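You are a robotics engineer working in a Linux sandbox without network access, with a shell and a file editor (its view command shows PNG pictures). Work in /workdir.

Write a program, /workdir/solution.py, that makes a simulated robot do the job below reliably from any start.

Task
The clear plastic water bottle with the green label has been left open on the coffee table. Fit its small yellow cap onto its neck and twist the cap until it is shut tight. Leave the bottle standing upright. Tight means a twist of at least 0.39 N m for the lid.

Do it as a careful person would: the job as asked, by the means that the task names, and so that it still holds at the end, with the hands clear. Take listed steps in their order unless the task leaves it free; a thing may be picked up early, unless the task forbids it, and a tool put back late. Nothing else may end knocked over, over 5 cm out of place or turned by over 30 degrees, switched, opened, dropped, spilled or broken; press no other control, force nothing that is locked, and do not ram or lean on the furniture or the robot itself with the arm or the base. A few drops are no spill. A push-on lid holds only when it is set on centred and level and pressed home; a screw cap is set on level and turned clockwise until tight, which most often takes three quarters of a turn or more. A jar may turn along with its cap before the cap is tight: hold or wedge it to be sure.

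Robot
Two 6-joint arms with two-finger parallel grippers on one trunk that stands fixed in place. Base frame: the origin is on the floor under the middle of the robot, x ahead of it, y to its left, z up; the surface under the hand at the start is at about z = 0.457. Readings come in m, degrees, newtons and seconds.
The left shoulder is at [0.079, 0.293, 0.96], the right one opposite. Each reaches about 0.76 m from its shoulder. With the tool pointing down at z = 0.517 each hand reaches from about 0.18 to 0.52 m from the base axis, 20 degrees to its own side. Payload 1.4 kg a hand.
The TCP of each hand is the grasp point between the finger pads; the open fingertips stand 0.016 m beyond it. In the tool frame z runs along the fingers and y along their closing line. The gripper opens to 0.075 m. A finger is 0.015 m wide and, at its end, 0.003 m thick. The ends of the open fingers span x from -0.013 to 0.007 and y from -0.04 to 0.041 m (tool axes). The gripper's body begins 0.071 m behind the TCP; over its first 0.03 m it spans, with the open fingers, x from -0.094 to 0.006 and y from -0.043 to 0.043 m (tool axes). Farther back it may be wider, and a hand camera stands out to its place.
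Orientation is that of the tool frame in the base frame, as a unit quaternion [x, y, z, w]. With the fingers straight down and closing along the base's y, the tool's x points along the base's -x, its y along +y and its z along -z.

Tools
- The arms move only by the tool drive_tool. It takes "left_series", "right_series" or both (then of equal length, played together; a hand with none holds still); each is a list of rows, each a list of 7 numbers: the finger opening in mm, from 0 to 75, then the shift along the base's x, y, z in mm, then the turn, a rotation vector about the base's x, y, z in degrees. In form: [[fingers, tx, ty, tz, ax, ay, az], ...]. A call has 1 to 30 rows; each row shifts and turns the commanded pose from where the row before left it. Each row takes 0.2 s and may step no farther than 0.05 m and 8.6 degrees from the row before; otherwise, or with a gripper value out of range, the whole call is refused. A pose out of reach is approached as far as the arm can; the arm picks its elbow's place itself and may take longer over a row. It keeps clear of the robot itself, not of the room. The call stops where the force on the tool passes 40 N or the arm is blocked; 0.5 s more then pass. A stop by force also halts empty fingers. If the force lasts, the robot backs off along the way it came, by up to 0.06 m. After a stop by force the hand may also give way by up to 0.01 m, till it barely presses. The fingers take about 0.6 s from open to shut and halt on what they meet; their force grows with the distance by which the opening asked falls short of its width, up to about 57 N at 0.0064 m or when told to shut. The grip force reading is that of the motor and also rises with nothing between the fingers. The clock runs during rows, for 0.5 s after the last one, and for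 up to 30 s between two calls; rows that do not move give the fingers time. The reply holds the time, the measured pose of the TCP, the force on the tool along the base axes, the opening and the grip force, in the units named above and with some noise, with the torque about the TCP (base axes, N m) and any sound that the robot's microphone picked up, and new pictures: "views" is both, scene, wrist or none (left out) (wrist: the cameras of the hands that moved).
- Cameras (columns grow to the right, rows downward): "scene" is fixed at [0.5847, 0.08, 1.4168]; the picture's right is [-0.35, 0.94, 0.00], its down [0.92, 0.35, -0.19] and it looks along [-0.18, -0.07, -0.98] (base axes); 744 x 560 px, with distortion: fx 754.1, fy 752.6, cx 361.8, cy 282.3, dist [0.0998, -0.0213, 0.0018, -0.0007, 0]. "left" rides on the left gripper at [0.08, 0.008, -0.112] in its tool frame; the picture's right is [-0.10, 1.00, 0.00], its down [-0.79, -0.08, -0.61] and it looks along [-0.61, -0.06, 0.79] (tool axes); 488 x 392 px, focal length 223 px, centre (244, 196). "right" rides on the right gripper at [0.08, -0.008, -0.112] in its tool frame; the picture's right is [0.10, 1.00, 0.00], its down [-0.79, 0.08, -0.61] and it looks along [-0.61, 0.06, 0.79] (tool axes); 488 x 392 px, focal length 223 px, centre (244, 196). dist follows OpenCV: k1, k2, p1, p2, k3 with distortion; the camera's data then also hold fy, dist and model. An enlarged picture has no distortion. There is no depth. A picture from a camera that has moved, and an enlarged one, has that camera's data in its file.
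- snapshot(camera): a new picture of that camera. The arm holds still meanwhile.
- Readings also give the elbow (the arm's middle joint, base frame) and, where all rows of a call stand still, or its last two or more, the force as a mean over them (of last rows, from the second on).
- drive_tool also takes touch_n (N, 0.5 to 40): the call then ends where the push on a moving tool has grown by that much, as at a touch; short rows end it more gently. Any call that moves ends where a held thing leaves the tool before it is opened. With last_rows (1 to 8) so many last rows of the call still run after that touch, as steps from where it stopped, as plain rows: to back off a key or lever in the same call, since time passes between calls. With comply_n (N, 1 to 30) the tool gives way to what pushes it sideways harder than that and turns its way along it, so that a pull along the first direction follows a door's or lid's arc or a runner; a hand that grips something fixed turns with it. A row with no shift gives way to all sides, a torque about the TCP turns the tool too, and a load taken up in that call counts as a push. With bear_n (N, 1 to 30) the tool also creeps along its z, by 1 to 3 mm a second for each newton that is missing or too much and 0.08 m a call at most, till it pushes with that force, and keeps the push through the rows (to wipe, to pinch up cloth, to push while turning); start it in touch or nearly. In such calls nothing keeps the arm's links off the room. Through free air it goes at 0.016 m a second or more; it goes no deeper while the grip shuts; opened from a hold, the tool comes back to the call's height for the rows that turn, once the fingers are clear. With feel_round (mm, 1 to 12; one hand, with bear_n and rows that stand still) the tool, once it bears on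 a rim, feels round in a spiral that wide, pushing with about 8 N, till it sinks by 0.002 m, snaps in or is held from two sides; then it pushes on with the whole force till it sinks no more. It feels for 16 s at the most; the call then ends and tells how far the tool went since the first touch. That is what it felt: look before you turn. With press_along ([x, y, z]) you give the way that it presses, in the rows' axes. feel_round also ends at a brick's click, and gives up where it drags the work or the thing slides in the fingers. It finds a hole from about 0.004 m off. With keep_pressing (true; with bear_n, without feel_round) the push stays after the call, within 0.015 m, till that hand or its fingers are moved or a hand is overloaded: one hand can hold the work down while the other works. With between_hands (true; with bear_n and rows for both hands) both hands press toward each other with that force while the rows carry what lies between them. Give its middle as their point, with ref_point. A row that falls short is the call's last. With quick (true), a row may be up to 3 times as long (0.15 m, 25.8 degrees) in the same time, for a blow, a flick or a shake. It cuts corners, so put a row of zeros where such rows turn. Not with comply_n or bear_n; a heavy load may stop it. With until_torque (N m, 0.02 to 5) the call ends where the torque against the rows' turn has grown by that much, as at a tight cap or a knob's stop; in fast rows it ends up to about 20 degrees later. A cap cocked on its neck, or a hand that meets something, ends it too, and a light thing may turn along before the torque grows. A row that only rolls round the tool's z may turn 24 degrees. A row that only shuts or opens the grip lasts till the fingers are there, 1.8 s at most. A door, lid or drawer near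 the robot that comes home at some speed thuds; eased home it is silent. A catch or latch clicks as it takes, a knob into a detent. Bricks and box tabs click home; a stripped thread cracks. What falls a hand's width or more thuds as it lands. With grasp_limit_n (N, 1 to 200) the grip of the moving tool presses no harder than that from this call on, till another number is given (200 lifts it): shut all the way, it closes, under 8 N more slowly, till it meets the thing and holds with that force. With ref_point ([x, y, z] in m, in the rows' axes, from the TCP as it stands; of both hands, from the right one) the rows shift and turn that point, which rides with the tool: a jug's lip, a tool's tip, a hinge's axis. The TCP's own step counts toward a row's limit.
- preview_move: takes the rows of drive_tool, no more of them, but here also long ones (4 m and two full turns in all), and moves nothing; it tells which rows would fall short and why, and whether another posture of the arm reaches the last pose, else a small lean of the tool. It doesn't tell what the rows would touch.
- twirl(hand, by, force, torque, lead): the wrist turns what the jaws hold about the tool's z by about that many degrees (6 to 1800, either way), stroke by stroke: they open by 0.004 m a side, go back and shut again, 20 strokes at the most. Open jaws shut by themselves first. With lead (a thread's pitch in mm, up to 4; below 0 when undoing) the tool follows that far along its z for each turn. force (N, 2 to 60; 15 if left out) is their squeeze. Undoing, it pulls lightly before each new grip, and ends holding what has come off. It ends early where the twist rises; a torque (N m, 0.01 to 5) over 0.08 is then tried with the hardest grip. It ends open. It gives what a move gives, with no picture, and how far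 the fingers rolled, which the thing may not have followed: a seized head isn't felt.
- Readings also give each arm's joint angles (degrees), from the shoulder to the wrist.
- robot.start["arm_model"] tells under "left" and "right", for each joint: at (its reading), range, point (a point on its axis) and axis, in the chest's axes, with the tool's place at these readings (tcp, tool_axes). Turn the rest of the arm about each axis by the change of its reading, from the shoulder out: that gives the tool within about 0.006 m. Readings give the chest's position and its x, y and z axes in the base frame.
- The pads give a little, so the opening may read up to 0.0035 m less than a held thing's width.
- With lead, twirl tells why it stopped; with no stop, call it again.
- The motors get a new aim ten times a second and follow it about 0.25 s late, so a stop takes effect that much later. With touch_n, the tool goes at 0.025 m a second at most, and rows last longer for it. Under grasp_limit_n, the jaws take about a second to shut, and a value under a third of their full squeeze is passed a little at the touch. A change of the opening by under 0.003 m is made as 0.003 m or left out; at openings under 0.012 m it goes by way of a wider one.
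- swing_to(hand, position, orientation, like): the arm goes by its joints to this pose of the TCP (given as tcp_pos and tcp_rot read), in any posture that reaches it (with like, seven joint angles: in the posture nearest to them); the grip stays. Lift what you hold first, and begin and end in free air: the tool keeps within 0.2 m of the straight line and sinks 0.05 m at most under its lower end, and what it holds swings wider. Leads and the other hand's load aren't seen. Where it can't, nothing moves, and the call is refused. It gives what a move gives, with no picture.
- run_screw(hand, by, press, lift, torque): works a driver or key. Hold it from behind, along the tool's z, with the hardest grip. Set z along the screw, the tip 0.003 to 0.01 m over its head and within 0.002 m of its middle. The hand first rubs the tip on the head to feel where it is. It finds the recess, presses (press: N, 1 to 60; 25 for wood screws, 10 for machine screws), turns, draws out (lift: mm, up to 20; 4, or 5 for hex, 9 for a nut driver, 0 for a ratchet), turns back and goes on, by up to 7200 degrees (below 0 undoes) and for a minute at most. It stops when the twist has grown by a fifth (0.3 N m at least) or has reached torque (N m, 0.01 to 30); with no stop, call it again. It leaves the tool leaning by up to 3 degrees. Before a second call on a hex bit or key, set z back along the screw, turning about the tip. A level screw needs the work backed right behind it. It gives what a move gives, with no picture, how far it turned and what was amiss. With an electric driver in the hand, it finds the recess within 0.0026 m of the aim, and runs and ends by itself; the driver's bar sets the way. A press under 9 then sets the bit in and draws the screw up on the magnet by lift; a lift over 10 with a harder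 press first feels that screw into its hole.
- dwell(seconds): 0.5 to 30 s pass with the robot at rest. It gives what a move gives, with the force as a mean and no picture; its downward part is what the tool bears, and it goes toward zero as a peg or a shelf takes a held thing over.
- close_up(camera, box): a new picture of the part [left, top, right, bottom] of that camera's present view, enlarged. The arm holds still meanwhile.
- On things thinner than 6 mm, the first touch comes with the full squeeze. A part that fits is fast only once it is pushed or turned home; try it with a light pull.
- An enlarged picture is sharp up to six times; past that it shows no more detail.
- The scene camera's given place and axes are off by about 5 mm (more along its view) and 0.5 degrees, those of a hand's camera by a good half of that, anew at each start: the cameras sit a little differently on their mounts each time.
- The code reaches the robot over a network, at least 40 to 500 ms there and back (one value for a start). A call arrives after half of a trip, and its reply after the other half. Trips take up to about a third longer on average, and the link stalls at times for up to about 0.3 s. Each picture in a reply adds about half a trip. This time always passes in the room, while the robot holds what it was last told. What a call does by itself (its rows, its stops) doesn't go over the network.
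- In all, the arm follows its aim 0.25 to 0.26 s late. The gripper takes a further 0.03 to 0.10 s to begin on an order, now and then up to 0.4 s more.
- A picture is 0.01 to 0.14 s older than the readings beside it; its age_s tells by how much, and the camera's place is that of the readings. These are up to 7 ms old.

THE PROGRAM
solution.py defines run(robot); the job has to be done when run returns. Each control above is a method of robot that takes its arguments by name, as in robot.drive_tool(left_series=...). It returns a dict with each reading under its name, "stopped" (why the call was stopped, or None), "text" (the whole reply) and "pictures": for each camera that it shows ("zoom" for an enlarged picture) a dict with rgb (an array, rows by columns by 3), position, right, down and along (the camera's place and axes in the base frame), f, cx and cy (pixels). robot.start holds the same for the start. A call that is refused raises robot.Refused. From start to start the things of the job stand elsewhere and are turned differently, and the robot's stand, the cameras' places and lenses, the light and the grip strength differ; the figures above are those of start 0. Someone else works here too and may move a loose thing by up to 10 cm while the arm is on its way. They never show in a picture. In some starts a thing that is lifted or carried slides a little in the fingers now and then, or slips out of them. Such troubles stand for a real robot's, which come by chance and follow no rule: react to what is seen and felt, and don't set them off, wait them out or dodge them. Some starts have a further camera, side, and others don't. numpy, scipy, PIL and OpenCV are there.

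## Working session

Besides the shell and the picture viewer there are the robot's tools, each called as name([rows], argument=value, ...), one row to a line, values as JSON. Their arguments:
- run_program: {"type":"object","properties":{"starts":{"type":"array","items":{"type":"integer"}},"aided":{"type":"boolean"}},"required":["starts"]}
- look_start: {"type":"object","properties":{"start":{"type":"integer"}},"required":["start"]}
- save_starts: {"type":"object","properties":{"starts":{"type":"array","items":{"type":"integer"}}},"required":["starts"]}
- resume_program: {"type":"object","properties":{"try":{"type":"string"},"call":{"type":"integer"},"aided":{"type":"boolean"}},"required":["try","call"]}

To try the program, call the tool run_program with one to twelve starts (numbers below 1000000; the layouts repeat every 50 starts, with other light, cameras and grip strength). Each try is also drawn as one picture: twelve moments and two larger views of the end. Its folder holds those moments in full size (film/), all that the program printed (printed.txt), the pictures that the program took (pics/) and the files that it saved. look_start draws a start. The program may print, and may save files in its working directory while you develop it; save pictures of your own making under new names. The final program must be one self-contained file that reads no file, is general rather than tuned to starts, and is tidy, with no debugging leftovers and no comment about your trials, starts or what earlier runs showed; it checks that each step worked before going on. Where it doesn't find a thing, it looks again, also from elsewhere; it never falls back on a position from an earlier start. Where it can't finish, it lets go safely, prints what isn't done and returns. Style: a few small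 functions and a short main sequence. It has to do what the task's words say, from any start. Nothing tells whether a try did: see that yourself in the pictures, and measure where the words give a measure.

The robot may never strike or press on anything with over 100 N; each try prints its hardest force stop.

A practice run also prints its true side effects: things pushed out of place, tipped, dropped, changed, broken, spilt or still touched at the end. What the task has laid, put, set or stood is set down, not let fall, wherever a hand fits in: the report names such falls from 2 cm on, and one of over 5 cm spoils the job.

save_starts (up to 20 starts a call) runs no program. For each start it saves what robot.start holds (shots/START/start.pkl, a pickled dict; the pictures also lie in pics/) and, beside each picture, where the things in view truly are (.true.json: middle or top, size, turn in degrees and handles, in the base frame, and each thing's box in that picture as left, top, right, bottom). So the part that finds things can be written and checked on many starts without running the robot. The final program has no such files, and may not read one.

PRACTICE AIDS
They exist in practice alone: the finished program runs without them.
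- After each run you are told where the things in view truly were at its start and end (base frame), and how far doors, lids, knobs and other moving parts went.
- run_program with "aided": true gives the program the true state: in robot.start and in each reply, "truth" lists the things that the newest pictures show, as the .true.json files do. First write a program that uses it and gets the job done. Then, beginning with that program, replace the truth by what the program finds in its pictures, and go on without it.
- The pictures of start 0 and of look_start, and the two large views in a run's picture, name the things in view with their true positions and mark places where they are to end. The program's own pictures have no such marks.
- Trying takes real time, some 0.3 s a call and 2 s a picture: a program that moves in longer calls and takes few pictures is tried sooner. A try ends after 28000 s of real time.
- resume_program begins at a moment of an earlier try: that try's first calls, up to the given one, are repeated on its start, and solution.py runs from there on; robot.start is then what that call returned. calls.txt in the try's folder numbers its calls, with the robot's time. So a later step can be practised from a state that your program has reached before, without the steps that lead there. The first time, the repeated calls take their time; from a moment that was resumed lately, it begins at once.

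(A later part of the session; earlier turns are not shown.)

View /workdir/m.png

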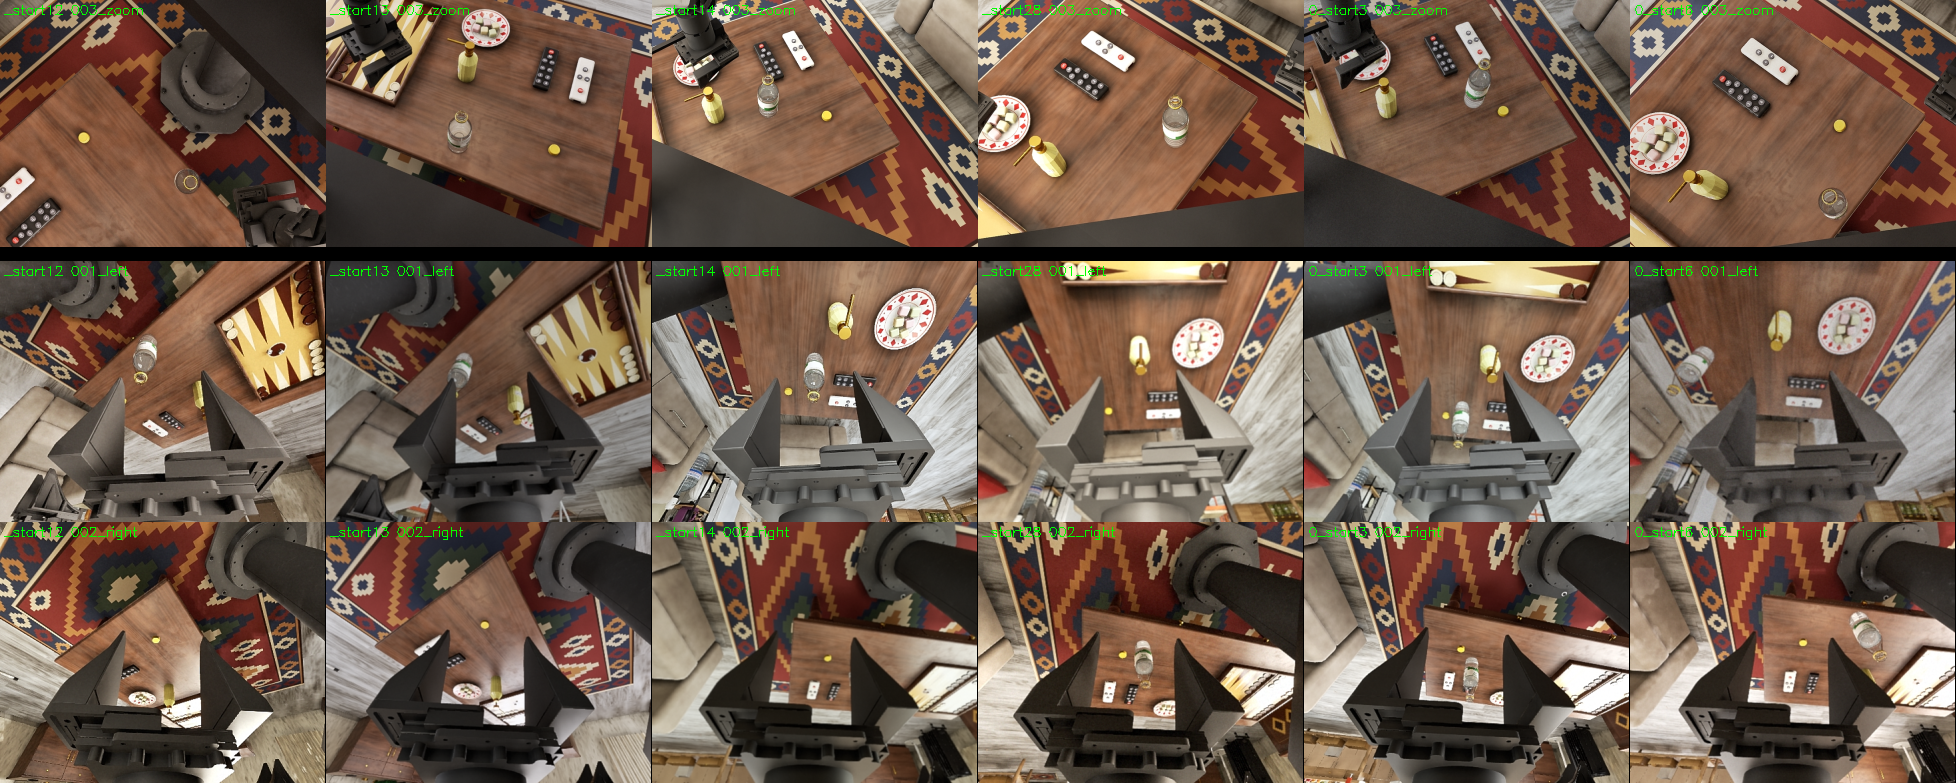

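```bash
cd /workdir; ls; cat core.py
```

```text
align.py
core.py
devlib.py
exp.py
exp_phys.py
fitq.py
kin.py
lay.py
m.png
m0.png
m1.png
m2.png
mont.py
pics
replay.txt
runs
shots
solution.py
start0
survey.py
t1.py
t2.py
import cv2
import numpy as np
from scipy.optimize import least_squares
from scipy.spatial.transform import Rotation

TABLE = 0.457
UP = np.array([0.0, 0.0, 1.0])
PINCH = np.array([0.002, 0.0, 0.012])


class Trouble(Exception):
    """A step did not work and cannot be put right."""


def turn(vector):
    return cv2.Rodrigues(np.asarray(vector, float))[0]


def turn_between(start, end):
    return Rotation.from_matrix(end @ start.T).as_rotvec()


def attitude(heading, tilt):
    """Tool axes with the fingers tilted from straight down toward a heading (degrees)."""
    return turn(np.radians(heading) * UP) @ turn([0, -np.radians(tilt), 0]) @ np.diag([-1.0, 1, -1])


def axes_of(pic):
    return np.array([pic["right"], pic["down"], pic["along"]]).T


def project(pic, points):
    local = (points - pic["position"]) @ axes_of(pic)
    x, y = np.moveaxis(local[..., :2] / np.maximum(local[..., 2:], 1e-3), -1, 0)
    if "dist" in pic:
        k1, k2, p1, p2, _ = pic["dist"]
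        r2 = np.minimum(x * x + y * y, 4)
        gain = 1 + k1 * r2 + k2 * r2 ** 2
        x, y = (x * gain + 2 * p1 * x * y + p2 * (r2 + 2 * x * x),
                y * gain + 2 * p2 * x * y + p1 * (r2 + 2 * y * y))
    return np.stack([pic["cx"] + pic["f"] * x, pic["cy"] + pic.get("fy", pic["f"]) * y], -1) - 0.5


def sample(pic, image, points):
    pixels = project(pic, points).astype(np.float32)
    return cv2.remap(image.astype(np.float32), pixels[..., 0], pixels[..., 1], cv2.INTER_LINEAR)


def plane(height, step):
    x, y = np.meshgrid(np.arange(0.15, 0.85, step), np.arange(-0.3, 0.4, step), indexing="ij")
    return np.dstack([x, y, np.full_like(x, height)])


def blur(image, sigma):
    return cv2.GaussianBlur(image, (0, 0), sigma)


def shifted(pic, error):
    right, down, along = (turn(error[3:]) @ axes_of(pic)).T
    return dict(pic, position=pic["position"] + error[:3], right=right, down=down, along=along)


def bare_wood(top_view):
    red, green, blue = np.moveaxis(blur(top_view, 1), -1, 0) + 1
    mask = (abs(red / green - 1.5) < 0.35) & (abs(green / blue - 1.38) < 0.33) & (red > 25)
    return cv2.erode(cv2.morphologyEx(mask.astype(np.float32), cv2.MORPH_OPEN, np.ones((15, 15))), np.ones((7, 7)))


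def grain(top_view, mask, scale):
    shade = np.log(top_view.sum(-1) + 10) * mask
    return blur(shade, scale) / (blur(mask, scale) + 1e-3) - blur(shade, 4 * scale) / (blur(mask, 4 * scale) + 1e-3)


def match_grain(scene, pic, guess, step=0.002):
    """Error of a hand camera's pose and its covariance, by laying its view of the wood over the scene's."""
    grid = plane(TABLE, step)
    fixed = sample(scene, scene["rgb"], grid)
    wood, error, prior = bare_wood(fixed), guess.copy(), np.diag([0.02 ** -2] * 3 + [0.1 ** -2] * 3)
    for scale in [8] * 4 + [5] * 4 + [3] * 3 + [2] * 3 + [1.3] * 4:
        view = shifted(pic, error)
        moving, rays = sample(view, pic["rgb"], grid), grid - view["position"]
        mask = wood * bare_wood(moving) * (np.linalg.norm(rays, axis=-1) < -3 * rays[..., 2]).astype(np.float32)
        used = cv2.erode(mask, np.ones((5, 5))) > 0
        if used.sum() < 1500:
            return None
        a, b = (g / g[used].std() for g in (grain(fixed, mask, scale), grain(moving, mask, scale)))
        slope, rays, misfit = np.dstack(np.gradient((a + b) / 2, step))[used], rays[used], (b - a)[used]
        slope = np.c_[slope, -(slope * rays[:, :2]).sum(1) / rays[:, 2]]
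        jac = -np.c_[slope, np.cross(rays, slope)]
        weight = 1 / (5 * np.median(abs(misfit)) ** 2 + misfit ** 2) / (5 * scale ** 2)
        spread = np.linalg.inv(jac.T * weight @ jac + prior)
        error -= spread @ (jac.T * weight @ misfit + prior @ (error - guess))
    return (error, spread) if np.corrcoef(a[used], b[used])[0, 1] > 0.55 else None


class Hand:
    """One arm with its gripper and camera. Poses are true ones: the readings, corrected by learnt offsets."""

    def __init__(self, robot, side):
        model = {key: np.array(value, float) for key, value in robot.start["arm_model"][side].items()}
        self.robot, self.side, self.opening = robot, side, 75
        self.live = np.linalg.norm(model["axis"], axis=1) > 0.5
        self.zero, self.limits, self.axes = (model[key][self.live] for key in ("at", "range", "axis"))
        chest = np.array(robot.start["chest position"])
        self.pivots, self.home = model["point"][self.live] + chest, (model["tcp"] + chest, model["tool_axes"].T)
        self.offsets, self.doubt = np.zeros(12), np.diag(np.square([0.02] * 3 + [0.04] * 3 + [0.01] * 3 + [0.002] * 3))
        self.read(robot.start)
        self.aim = self.reading

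    def read(self, reply):
        self.reply = {key[len(self.side) + 1:]: value for key, value in reply.items() if key.startswith(self.side)}
        self.joints = np.array(self.reply["joint angles"])[self.live]
        self.reading = np.array(self.reply["tcp_pos"]), Rotation.from_quat(self.reply["tcp_rot"]).as_matrix()

    def forward(self, joints):
        """Tool place, tool axes and Jacobian at these joint readings."""
        rot, shift, pivots, axes = np.eye(3), np.zeros(3), [], []
        for axis, pivot, angle in zip(self.axes, self.pivots, np.radians(joints - self.zero)):
            pivots.append(rot @ pivot + shift)
            axes.append(rot @ axis)
            rot = rot @ turn(axis * angle)
            shift = pivots[-1] - rot @ pivot
        place = rot @ self.home[0] + shift
        return place, rot @ self.home[1], np.vstack([np.cross(axes, place - pivots).T, np.transpose(axes)])

    def solve(self, place, rot, joints=None):
        """Joint readings for a pose, and the degrees left to the nearest limit (negative: out of reach)."""
        joints, weight = self.zero if joints is None else joints, np.array([1, 1, 1, 0.2, 0.2, 0.2])
        for _ in range(40):
            now, now_rot, jac = self.forward(joints)
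            miss, jac = weight * np.r_[place - now, turn_between(now_rot, rot)], weight[:, None] * jac
            if np.linalg.norm(miss) < 3e-4:
                return joints, abs(joints[:, None] - self.limits).min()
            step = np.degrees(jac.T @ np.linalg.solve(jac @ jac.T + 1e-4 * np.eye(6), miss))
            joints = np.clip(joints + step / max(1, abs(step).max() / 25), *self.limits.T)
        return joints, -1000 * np.linalg.norm(miss)

    def effect(self, joints, camera=None):
        """How the offsets (joints, arm's foot, camera mount) shift and turn the tool or its camera."""
        place, rot, jac = self.forward(joints)
        if camera is not None:
            jac[:3] += np.cross(jac[3:].T, camera - place).T
        return np.hstack([jac, np.eye(6, 3), np.eye(6, 3) @ rot * (camera is not None)])

    def pose(self):
        error = self.effect(self.joints) @ self.offsets
        return self.reading[0] + error[:3], turn(error[3:]) @ self.reading[1]

    def as_read(self, place, rot):
        error = self.effect(self.solve(place, rot, self.joints)[0]) @ self.offsets
        return place - error[:3], turn(-error[3:]) @ rot

    def corrected(self, pic):
        return shifted(pic, self.effect(self.joints, pic["position"]) @ self.offsets)

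    def look(self):
        return self.robot.snapshot(camera=self.side)["pictures"][self.side]

    def calibrate(self, scene, pic):
        effect = self.effect(self.joints, pic["position"])
        found = match_grain(scene, pic, effect @ self.offsets)
        if found:
            noise = 4 * found[1] + np.diag(np.square([0.0015] * 3 + [0.004] * 3))
            gain = self.doubt @ effect.T @ np.linalg.inv(effect @ self.doubt @ effect.T + noise)
            self.offsets = self.offsets + gain @ (found[0] - effect @ self.offsets)
            self.doubt = self.doubt - gain @ effect @ self.doubt
        return found is not None

    def drive(self, aims, **options):
        """Send the commanded pose through these poses, one row each; tells why it stopped early, if it did."""
        rows = []
        for place, rot in aims:
            rows.append([float(v) for v in (self.opening, *1000 * (place - self.aim[0]),
                                            *np.degrees(turn_between(self.aim[1], rot)))])
            self.aim = place, rot
        for first in range(0, len(rows), 30):
            reply = self.robot.drive_tool(**{self.side + "_series": rows[first:first + 30]}, **options)
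            self.read(reply)
            if reply["stopped"]:
                self.aim = self.reading
                return reply["stopped"]

    def glide(self, place, rot, step=0.03, **options):
        start, start_rot = self.aim
        swing = turn_between(start_rot, rot)
        count = int(max(np.linalg.norm(place - start) / step, np.degrees(np.linalg.norm(swing)) / 8)) + 1
        return self.drive([(start + (place - start) * k / count, turn(swing * k / count) @ start_rot)
                           for k in range(1, count + 1)], **options)

    def move(self, place, rot, within=None, **options):
        """Go straight to a pose; with `within`, take up the joints' lag until the tool is that near."""
        place, rot = self.as_read(place, rot)
        stopped = self.glide(place, rot, **options)
        for _ in range(8 if within else 0):
            miss, twist = place - self.reading[0], turn_between(self.reading[1], rot)
            if stopped or np.linalg.norm(miss) < within:
                break
            stopped = self.glide(self.aim[0] + 0.8 * miss, turn(0.5 * twist) @ self.aim[1])
        return stopped

    def nudge(self, shift, **options):
        return self.glide(self.aim[0] + shift, self.aim[1], **options)

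    def grip(self, opening, force=200):
        self.opening = opening
        self.drive([self.aim] * 3, grasp_limit_n=force)
        return self.reply["width"]
```

```bash
cd /workdir; cat devlib.py; echo ------; cat exp.py; echo ------; cat exp_phys.py; echo -----; cat lay.py; cat mont.py
```

```text
import pickle, os
np.set_printoptions(suppress=True,linewidth=200,precision=1)
class Log:
    def __init__(s, robot):
        s.old=[]; s.r=robot; s.start=robot.start
        if 'arm_model' not in robot.start or robot.start['time']>0:
            a,n=open('/workdir/replay.txt').read().split(); s.old=pickle.load(open('/workdir/runs/'+a+'/log.pkl','rb'))[:int(n)+1]; s.start=s.old[0][2]
        s.x=0; s.Refused=robot.Refused; s.n=0; s.items=[('start',{},s.start)]; s.things={}; s.f=open('notes.txt','w'); s.see(s.start); s.out=s.start
    def see(s,o):
        for t in o.get('truth') or []: s.things[t['name']]=t
    def __getattr__(s,name):
        def call(**kw):
            s.n+=1
            if s.n<len(s.old): out=s.old[s.n][2]; assert s.old[s.n][0]==name,(s.n,name)
            else: out=getattr(s.r,name)(**kw)
            s.x=0; s.items.append((name,kw,out)); s.see(out); s.out=out
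            if out.get('stopped'): s.note('   STOP',out['stopped'])
            snd=[l for l in out['text'].split('\n') if not l.startswith(('time','left_','right_','chest','head pan','left joints','right joints')) and 'times;' not in l and l.strip() not in ('','taken')]
            if snd: s.note('   TEXT',snd)
            return out
        return call
    def note(s,*a):
        if s.n>=len(s.old)-1: print(s.n,*a,file=s.f); s.f.flush()
    def save(s): pickle.dump(s.items,open('log.pkl','wb'))
def zoom(robot,hand,pic,P,half):
    h,w=pic['rgb'].shape[:2]; hv=half*h/w; u,v=project(pic,np.array(P))
    u=np.clip(u,half,w-half); v=np.clip(v,hv,h-hv)
    return robot.close_up(camera=hand,box=[int(u-half),int(v-hv),int(u+half),int(v+hv)])['pictures']['zoom']
def state(r,h,tag=''):
    p,R=h.pose(); t=r.things.get('lid',{}); b=r.things.get('water bottle',{})
    r.note(tag,h.side,'pinch',(p+R@PINCH)*1000,'lag',(h.reading[0]-h.aim[0])*1000,np.degrees(turn_between(h.aim[1],h.reading[1])),'F',h.reply['ft_force'],'M',h.reply['moment'],'w',h.reply['width'],h.reply['grip_force'],'| lid',t.get('centre'),t.get('yaw'),t.get('tilt'),{k:v for k,v in t.items() if k not in('name','centre','yaw','tilt','size','foot_top_z','box')},'bot',b.get('centre'),b.get('yaw'),b.get('tilt'))
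------
def close_up(robot, camera, pic, points):
    height, width = pic["rgb"].shape[:2]
    pixels, size = project(pic, points), np.array([width, height])
    half = size / 2 * np.clip((np.ptp(pixels, axis=0) / size).max(), 0.2, 1)
    middle = np.clip((pixels.min(0) + pixels.max(0)) / 2, half, size - half)
    return robot.close_up(camera=camera, box=[int(v) for v in (*(middle - half), *(middle + half))])["pictures"]["zoom"]
def run(robot):
    r=Log(robot); sc=r.start['pictures']['scene']
    try:
        L,R=Hand(r,'left'),Hand(r,'right')
        L.move(np.array([.33,.33,.85]),attitude(-35,5),views='wrist',step=.045)
        R.move(np.array([.33,-.33,.85]),attitude(50,5),views='wrist',step=.045)
        zone=np.array([[x,y,z] for x in (.22,.72) for y in (-.24,.3) for z in (.457,.66)])
        close_up(r,'scene',sc,zone)
    finally: r.save()
------
def run(robot):
    r=Log(robot); sc=r.start['pictures']['scene']
    try:
        L,R=Hand(r,'left'),Hand(r,'right')
        for h in (L,R): h.calibrate(sc,r.start['pictures'][h.side])
        B=np.array(r.things['water bottle']['centre']); C=np.array(r.things['lid']['centre'])
        L.move(np.array([.3,.33,.85]),attitude(0,0))
        az=np.degrees(np.arctan2(C[1]+.3,C[0]-.06)); A=attitude(az,45); A2=attitude(az,20)
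        R.move(C+[0,0,.17]-.06*A2[:,2],A2); pic=R.look(); R.calibrate(sc,pic)
        R.move(C+[0,0,.06]-.04*A[:,2],A); pic=R.look(); R.calibrate(sc,pic)
        R.opening=55
        R.move(C-A@PINCH+[0,0,.02],A,within=.0015)
        R.move(C-A@PINCH+[0,0,.001],A,within=.001); state(r,R,'down')
        R.grip(0,20); state(r,R,'grip')
        R.nudge(np.array([0,0,.05])); pic=R.look(); state(r,R,'lift'); p,Q=R.pose(); zoom(r,'right',R.corrected(pic),p+Q@PINCH,45)
        R.move(C+[0,0,.28],A)
        az=np.degrees(np.arctan2(B[1]+.3,B[0]-.06)); A=attitude(az,45)
        N=np.array([B[0],B[1],.67])
        R.move(N-A@PINCH+[0,0,.06],A,within=.002); pic=R.look(); state(r,R,'over')
        off=np.zeros(3)
        for dz in (.03,.018,.012):
            p,Q=R.pose(); off=np.array(r.things['lid']['centre'])-(p+Q@PINCH); r.note('off',off*1000)
            R.move(N-A@PINCH+[0,0,dz]-off,A,within=.0007); pic=R.look(); state(r,R,'near'); zoom(r,'right',R.corrected(pic),N-off,60)
        for k in range(7):
            R.nudge(np.array([0,0,-.002]),views='wrist'); state(r,R,'down')
            if k%2: zoom(r,'right',R.corrected(r.out['pictures']['right']),N-off,60)
        R.grip(60); state(r,R,'open')
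        R.nudge(-.07*A[:,2]); state(r,R,'back')
        G=np.array([B[0],B[1],.56]); H=attitude(az+45,75); R.opening=75
        fwd=lambda a:np.array([np.cos(np.radians(a)),np.sin(np.radians(a)),0])
        for k in (1,2,3): R.move(N+[0,0,.03]-.09*fwd(az+15*k),attitude(az+15*k,45))
        R.move(G-.09*fwd(az+45),H,within=.003); r.note(R.joints); pic=R.look(); state(r,R,'side')
        R.move(G-.055*fwd(az+45)-off*[1,1,0],H,within=.001); pic=R.look()
        R.move(G-off*[1,1,0],H,within=.001,step=.01); state(r,R,'around')
        R.grip(0,25); state(r,R,'held'); R.look()
        rad=np.degrees(np.arctan2(B[1]-.3,B[0]-.06)); C=np.array(r.things['lid']['centre']); A=attitude(rad+95,10)
        L.move(C-A@PINCH+[0,0,.14],A); pic=L.look(); r.note(L.calibrate(sc,pic)); L.opening=55
        L.move(C-A@PINCH+[0,0,.03],A,within=.001); pic=L.look(); state(r,L,'over'); z=zoom(r,'left',L.corrected(pic),C,70)
        r.note('true cap in zoom',project(L.corrected(z),C)); r.snapshot(camera='scene')
        for stroke in range(3):
            C=np.array(r.things['lid']['centre']); A=attitude(rad+95,10)
            L.move(C-A@PINCH+[0,0,.01],A,within=.001)
            L.move(C-A@PINCH+[0,0,.001],A,within=.001); state(r,L,'at')
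            L.grip(0,30); state(r,L,'grip')
            if stroke==0: pic=L.look(); zoom(r,'left',L.corrected(pic),C,60)
            az=rad+95; hit=False
            for k in range(8):
                aims=[]
                for j in range(3):
                    az-=7.9; C=C-[0,0,.003*8/360]; A=attitude(az,10); aims.append(L.as_read(C-A@PINCH,A))
                st=L.drive(aims); state(r,L,'turn %d'%az); r.note('        R M',R.reply['moment'] if 0 else r.out['right_moment'])
                if stroke==1 and k==1:
                    R.grip(0,45); L.grip(0,200); state(r,L,'hard')
                    for j in range(26):
                        az-=3 if j<16 else 6; A=attitude(az,10); L.drive([L.as_read(C-A@PINCH,A)])
                        t=r.things['lid']; b=r.things['water bottle']
                        r.note('az %.1f'%az,'lag %.1f'%np.degrees(turn_between(L.aim[1],L.reading[1]))[2],L.reply['moment'][2],r.out['right_moment'][2],L.reply['grip_force'],L.reply['width'],'lid',t['yaw'],t['centre'][2],'bot',b['yaw'],b['tilt'])
                    return
                if L.reply['moment'][2]>.6 or L.reply['moment'][2]<-.6: hit=True; break
            pic=L.look(); zoom(r,'left',L.corrected(pic),C,60)
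            L.grip(55); state(r,L,'open')
            if hit: break
            L.nudge(np.array([0,0,.025]))
            L.drive([L.as_read(C-attitude(a,10)@PINCH+[0,0,.025],attitude(a,10)) for a in np.linspace(az,rad+95,27)])
    finally: r.save()
-----
import pickle, json, glob, numpy as np
def layout(s):
    th={}
    for f in glob.glob(f'shots/{s}/pics/*.true.json'):
        for t in json.load(open(f))['things']: th[t['name']]=t
    b=np.array(th['water bottle']['centre'][:2]); l=th.get('lid'); c=np.array(th['cologne pump']['handles'][0][:2])
    l=np.array(l['centre'][:2]) if l else {0:np.array([.587,-.049])}.get(s)
    return b,l,c,th
if __name__=='__main__':
  for s in range(30):
    b,l,c,th=layout(s)
    pol=lambda v:'%.3f@%4d'%(np.hypot(*v),np.degrees(np.arctan2(v[1],v[0])))
    print(s,'b',b,'l',l,'c',c,'c-b',pol(c-b),'b-l',pol(b-l) if l is not None else '', 'Lrad',pol(b-[.06,.3]),'Rrad',pol(b-[.06,-.3]), th.get('lemon cologne bottle',{}).get('yaw'))
import sys, cv2, numpy as np, os
out,cols,w=sys.argv[1],int(sys.argv[2]),int(sys.argv[3]); ims=[]
h=int(w*392/488)
for f in sys.argv[4:]:
    im=cv2.imread(f); s=min(w/im.shape[1],h/im.shape[0]); im=cv2.resize(im,None,fx=s,fy=s,interpolation=cv2.INTER_AREA)
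    c=np.zeros((h,w,3),np.uint8); c[:im.shape[0],:im.shape[1]]=im[:h,:w]
    cv2.putText(c,f.split('/')[-3][-8:]+' '+os.path.basename(f)[:-4] if f.count('/')>1 else f,(4,14),0,.45,(0,255,0),1); ims.append(c)
while len(ims)%cols: ims.append(np.zeros_like(ims[0]))
cv2.imwrite(out,np.vstack([np.hstack(ims[i:i+cols]) for i in range(0,len(ims),cols)]))
```

```bash
cd /workdir; ls runs; ls runs/010_start3 runs/010_start3/pics; ls runs/006_start22/pics; python3 lay.py; cat shots/0/pics/000_scene.true.json | head -c 2500; ls runs/007_start22/pics runs/008_start22/pics
```

```text
003_start0
004_start17
004_start7
005_start22
006_start22
007_start22
008_start22
009_start22
010_start12
010_start13
010_start14
010_start28
010_start3
010_start6
runs/010_start3:
calls.txt
film
film.png
log.pkl
notes.txt
pics
printed.txt
solution.py

runs/010_start3/pics:
000_left.json
000_left.png
000_right.json
000_right.png
000_scene.json
000_scene.png
000_side.json
000_side.png
001_left.json
001_left.png
002_right.json
002_right.png
003_zoom.json
003_zoom.png
000_left.json
000_left.png
000_right.json
000_right.png
000_scene.json
000_scene.png
000_side.json
000_side.png
004_right.json
004_right.png
006_right.json
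006_right.png
018_right.json
018_right.png
019_zoom.json
019_zoom.png
025_right.json
025_right.png
028_right.json
028_right.png
030_zoom.json
030_zoom.png
034_right.json
034_right.png
035_zoom.json
035_zoom.png
040_right.json
040_right.png
041_zoom.json
041_zoom.png
042_right.json
042_right.png
043_right.json
043_right.png
044_zoom.json
044_zoom.png
045_right.json
045_right.png
047_right.json
047_right.png
048_zoom.json
048_zoom.png
049_right.json
049_right.png
050_right.json
050_right.png
051_zoom.json
051_zoom.png
052_right.json
052_right.png
053_right.json
053_right.png
055_zoom.json
055_zoom.png
0 b [0.564 0.136] l [ 0.587 -0.049] c [0.46 0.29] c-b 0.186@ 124 b-l 0.186@  97 Lrad 0.530@ -18 Rrad 0.666@  40 -135.0
1 b [0.479 0.114] l [ 0.552 -0.014] c [0.424 0.325] c-b 0.218@ 104 b-l 0.147@ 119 Lrad 0.458@ -23 Rrad 0.589@  44 -135.0
2 b [0.503 0.125] l [ 0.516 -0.049] c [0.389 0.29 ] c-b 0.201@ 124 b-l 0.174@  94 Lrad 0.476@ -21 Rrad 0.614@  43 -135.0
3 b [0.593 0.05 ] l [ 0.587 -0.049] c [0.46 0.29] c-b 0.274@ 118 b-l 0.099@  86 Lrad 0.589@ -25 Rrad 0.638@  33 -135.0
4 b [0.452 0.05 ] l None c [0.424 0.325] c-b 0.276@  95 b-l  Lrad 0.465@ -32 Rrad 0.526@  41 -135.0
5 b [0.576 0.066] l [ 0.516 -0.049] c [0.389 0.29 ] c-b 0.292@ 129 b-l 0.130@  62 Lrad 0.567@ -24 Rrad 0.633@  35 -135.0
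6 b [ 0.26  -0.047] l [ 0.481 -0.085] c [0.354 0.255] c-b 0.316@  72 b-l 0.224@ 170 Lrad 0.401@ -60 Rrad 0.323@  51 -135.0
7 b [0.484 0.142] l None c [0.424 0.325] c-b 0.193@ 108 b-l  Lrad 0.452@ -20 Rrad 0.612@  46 -135.0
8 b [0.287 0.003] l [ 0.516 -0.049] c [0.389 0.29 ] c-b 0.305@  70 b-l 0.235@ 167 Lrad 0.374@ -52 Rrad 0.379@  53 -135.0
9 b [0.325 0.035] l [0.516 0.021] c [0.389 0.361] c-b 0.332@  78 b-l 0.192@ 175 Lrad 0.375@ -45 Rrad 0.427@  51 -135.0
10 b [0.417 0.004] l [ 0.481 -0.085] c [0.354 0.255] c-b 0.259@ 104 b-l 0.110@ 125 Lrad 0.464@ -39 Rrad 0.469@  40 -135.0
11 b [0.358 0.024] l [ 0.481 -0.014] c [0.354 0.325] c-b 0.301@  90 b-l 0.129@ 162 Lrad 0.406@ -42 Rrad 0.440@  47 -135.0
12 b [0.398 0.197] l [ 0.53 -0.1 ] c [0.68 0.23] c-b 0.284@   6 b-l 0.325@ 113 Lrad 0.353@ -16 Rrad 0.601@  55 None
13 b [0.391 0.12 ] l [ 0.48 -0.15] c [0.63 0.18] c-b 0.246@  14 b-l 0.284@ 108 Lrad 0.377@ -28 Rrad 0.535@  51 180.0
14 b [0.47  0.207] l None c [0.389 0.361] c-b 0.174@ 117 b-l  Lrad 0.420@ -12 Rrad 0.652@  51 -135.0
15 b [0.317 0.058] l [ 0.481 -0.014] c [0.354 0.325] c-b 0.270@  82 b-l 0.179@ 156 Lrad 0.353@ -43 Rrad 0.441@  54 -135.0
16 b [ 0.332 -0.018] l [ 0.516 -0.049] c [0.389 0.29 ] c-b 0.313@  79 b-l 0.187@ 170 Lrad 0.418@ -49 Rrad 0.392@  46 -135.0
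17 b [0.506 0.016] l [ 0.516 -0.12 ] c [0.389 0.219] c-b 0.234@ 119 b-l 0.136@  94 Lrad 0.529@ -32 Rrad 0.547@  35 -135.0
18 b [0.356 0.084] l [0.516 0.021] c [0.389 0.361] c-b 0.279@  83 b-l 0.172@ 158 Lrad 0.366@ -36 Rrad 0.485@  52 -135.0
19 b [ 0.364 -0.035] l [ 0.481 -0.085] c [0.354 0.255] c-b 0.290@  91 b-l 0.127@ 156 Lrad 0.452@ -47 Rrad 0.403@  41 -135.0
20 b [ 0.279 -0.013] l [ 0.481 -0.085] c [0.354 0.255] c-b 0.278@  74 b-l 0.214@ 160 Lrad 0.382@ -55 Rrad 0.361@  52 -135.0
21 b [0.45  0.091] l None c [0.389 0.29 ] c-b 0.208@ 107 b-l  Lrad 0.442@ -28 Rrad 0.552@  45 -135.0
22 b [0.369 0.1  ] l [ 0.516 -0.049] c [0.389 0.29 ] c-b 0.191@  83 b-l 0.209@ 134 Lrad 0.368@ -32 Rrad 0.505@  52 -135.0
23 b [0.351 0.153] l [ 0.552 -0.014] c [0.424 0.325] c-b 0.187@  67 b-l 0.261@ 140 Lrad 0.326@ -26 Rrad 0.538@  57 -135.0
24 b [0.316 0.002] l [ 0.516 -0.12 ] c [0.389 0.219] c-b 0.229@  71 b-l 0.234@ 148 Lrad 0.393@ -49 Rrad 0.396@  49 -135.0
25 b [0.269 0.069] l [0.516 0.021] c [0.389 0.361] c-b 0.316@  67 b-l 0.252@ 169 Lrad 0.312@ -47 Rrad 0.424@  60 -135.0
26 b [ 0.372 -0.064] l [ 0.516 -0.12 ] c [0.389 0.219] c-b 0.284@  86 b-l 0.155@ 158 Lrad 0.479@ -49 Rrad 0.391@  37 -135.0
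27 b [0.467 0.215] l [ 0.552 -0.014] c [0.424 0.325] c-b 0.118@ 111 b-l 0.244@ 110 Lrad 0.416@ -11 Rrad 0.656@  51 -135.0
28 b [ 0.46  -0.071] l [ 0.552 -0.085] c [0.424 0.255] c-b 0.328@  96 b-l 0.093@ 171 Lrad 0.546@ -42 Rrad 0.461@  29 -135.0
29 b [0.32  0.173] l [ 0.516 -0.049] c [0.389 0.29 ] c-b 0.136@  59 b-l 0.296@ 131 Lrad 0.289@ -26 Rrad 0.540@  61 -135.0
{"time_s": 0.0, "things": [{"name": "water bottle", "centre": [0.564, 0.136, 0.563], "size": [0.064, 0.064, 0.213], "yaw": 72.0, "tilt": 0, "foot_top_z": [0.457, 0.67], "box": [384, 394, 446, 455]}, {"name": "cologne pump", "centre": [0.451, 0.298, 0.621], "handles": [[0.46, 0.29, 0.629]], "moves": "slides", "axis": [0.0, 0.0, -1.0], "now": -0.0, "shut_open": [0.0, 0.014], "box": [577, 353, 655, 399]}, {"name": "lemon cologne bottle", "centre": [0.46, 0.29, 0.526], "size": [0.06, 0.06, 0.139], "yaw": -135.0, "tilt": 0, "foot_top_z": [0.457, 0.596], "box": [530, 360, 601, 414]}, {"name": "backgammon checker", "centre": [0.224, 0.334, 0.469], "size": [0.034, 0.034, 0.008], "yaw": -135.0, "tilt": 0, "foot_top_z": [0.465, 0.473]}, {"name": "backgammon checker", "centre": [0.199, 0.309, 0.469], "size": [0.034, 0.034, 0.008], "yaw": -135.0, "tilt": 0, "foot_top_z": [0.465, 0.473]}]}runs/007_start22/pics:
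053_right.json
053_right.png
062_right.json
062_right.png
065_right.json
065_right.png
071_right.json
071_right.png
073_left.json
073_left.png
078_left.json
078_left.png
079_zoom.json
079_zoom.png
080_scene.json
080_scene.png

runs/008_start22/pics:
082_scene.json
082_scene.png
097_left.json
097_left.png
099_zoom.json
099_zoom.png
110_left.json
110_left.png
111_zoom.json
111_zoom.png
132_left.json
132_left.png
133_zoom.json
133_zoom.png
```

View /workdir/start0/pics/000_scene.png

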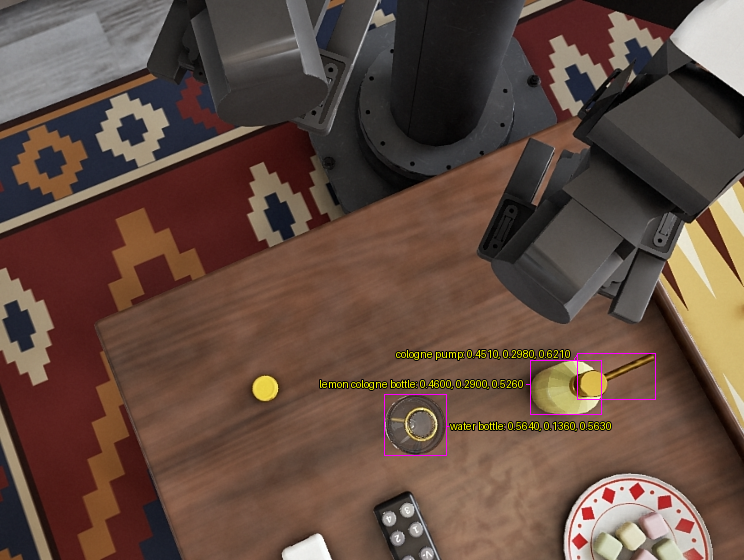

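```bash
cd /workdir; P=runs/006_start22/pics; python3 mont.py m.png 3 488 $P/004_right.png $P/006_right.png $P/018_right.png $P/019_zoom.png $P/025_right.png $P/028_right.png $P/030_zoom.png $P/035_zoom.png $P/041_zoom.png $P/044_zoom.png $P/048_zoom.png $P/055_zoom.png; cat runs/006_start22/notes.txt | cut -c1-260
```

```text
12 down right pinch [516.6 -48.9 463.4] lag [4.  0.9 4.8] [ 0.3 -0.7  0.2] F [-3.1, -1.6, 3.9] M [0.02, -0.06, -0.01] w 0.0551 0.1 | lid [0.516, -0.049, 0.463] -135.0 0 {} bot [0.369, 0.1, 0.563] -6.0 0
13 grip right pinch [517.1 -49.2 463.4] lag [4.5 0.6 4.8] [ 0.2 -0.6  0. ] F [0.4, 0.3, 0.7] M [-0.05, 0.05, -0.04] w 0.0308 16.2 | lid [0.516, -0.05, 0.463] -135.0 0 {} bot [0.369, 0.1, 0.563] -6.0 0
15 lift right pinch [507.8 -54.3 502.3] lag [-4.6 -4.5 -6.3] [-0.3  0.5  0.1] F [2.5, 2.1, -1.4] M [-0.05, 0.04, -0.02] w 0.0308 16.0 | lid [0.506, -0.055, 0.502] -135.0 1 {} bot [0.369, 0.1, 0.563] -6.0 0
21 over right pinch [369.  100.5 728.1] lag [-2.1 -4.9 -8.8] [-0.8  0.6  0. ] F [0.7, 1.5, -3.7] M [0.02, -0.03, 0.01] w 0.0308 16.3 | lid [0.367, 0.094, 0.724] -112.0 1 {} bot [0.369, 0.1, 0.563] -6.0 0
21 off [-2.  -6.5 -4.1]
24 near right pinch [371.4 106.2 704.2] lag [ 0.2 -1.3  2.7] [-0.1 -0.1  0.3] F [-3.9, -5.6, 4.3] M [0.02, 0.0, 0.03] w 0.0308 15.6 | lid [0.37, 0.1, 0.701] -112.0 0 {} bot [0.369, 0.1, 0.563] -6.0 0
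25 off [-1.4 -6.2 -3.2]
29 near right pinch [370.3 106.7 691. ] lag [ 1.2 -0.7  2.8] [0.  0.  0.3] F [-0.2, -1.1, 1.3] M [-0.05, 0.06, 0.01] w 0.0308 15.9 | lid [0.37, 0.1, 0.688] -112.0 0 {} bot [0.369, 0.1, 0.563] -6.0 0
30 off [-0.3 -6.7 -3. ]
34 near right pinch [369.6 106.5 684.9] lag [ 0.3 -1.5  2.5] [0.  0.2 0.1] F [-0.7, -1.7, 3.9] M [-0.12, 0.05, 0.08] w 0.0308 16.1 | lid [0.369, 0.1, 0.682] -112.0 0 {} bot [0.369, 0.1, 0.563] -6.0 0
36 down right pinch [369.4 107.6 684. ] lag [ 0.1 -0.5  3.6] [0.1 0.2 0.1] F [0.6, 0.4, 0.4] M [-0.06, 0.12, 0.02] w 0.0308 15.6 | lid [0.369, 0.1, 0.681] -112.0 0 {} bot [0.369, 0.1, 0.563] -6.0 0
37 down right pinch [369.  106.8 680.7] lag [-0.3 -1.2  2.3] [ 0.1  0.2 -0.1] F [-1.5, -3.2, 3.3] M [-0.04, 0.07, 0.01] w 0.0308 16.3 | lid [0.368, 0.1, 0.678] -112.0 0 {} bot [0.369, 0.1, 0.563] -6.0 0
39 down right pinch [369.3 107.1 680.1] lag [-0.1 -0.9  3.7] [ 0.1  0.1 -0.1] F [-0.9, -1.9, 3.0] M [-0.04, 0.09, 0.06] w 0.0308 15.7 | lid [0.369, 0.1, 0.677] -112.0 0 {} bot [0.369, 0.1, 0.563] -6.0 0
40 down right pinch [370.1 107.9 677.7] lag [ 0.7 -0.1  3.3] [ 0.3 -0.  -0. ] F [-1.0, -2.8, 1.9] M [0.0, -0.02, 0.02] w 0.0308 16.3 | lid [0.369, 0.101, 0.675] -112.0 0 {} bot [0.369, 0.1, 0.563] -6.0 0
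42 down right pinch [370.1 107.7 676.3] lag [ 0.7 -0.3  3.9] [ 0.1  0.1 -0.1] F [-0.5, -2.2, 2.6] M [-0.01, 0.04, 0.0] w 0.0308 15.8 | lid [0.369, 0.101, 0.673] -112.0 0 {} bot [0.369, 0.1, 0.563] -6.0 0
43 down right pinch [369.5 107.1 673.1] lag [ 0.1 -0.9  2.7] [ 0.1  0.1 -0.1] F [-1.7, -2.4, 2.6] M [-0.06, 0.07, 0.01] w 0.0308 15.6 | lid [0.369, 0.1, 0.67] -112.0 0 {} bot [0.369, 0.1, 0.564] -6.0 0
45 down right pinch [369.4 107.4 672.9] lag [ 0.1 -0.6  4.5] [ 0.2  0.1 -0. ] F [-3.1, -2.2, 4.8] M [-0.11, 0.13, 0.0] w 0.0308 16.4 | lid [0.369, 0.1, 0.67] -112.0 0 {} bot [0.369, 0.1, 0.564] -6.0 0
46 down right pinch [370.5 108.9 672.9] lag [1.1 0.8 6.4] [ 0.4 -0.1 -0. ] F [-2.5, -2.9, 5.1] M [-0.14, 0.13, 0.02] w 0.0308 16.0 | lid [0.37, 0.102, 0.67] -112.0 0 {} bot [0.37, 0.101, 0.564] -6.0 1
```

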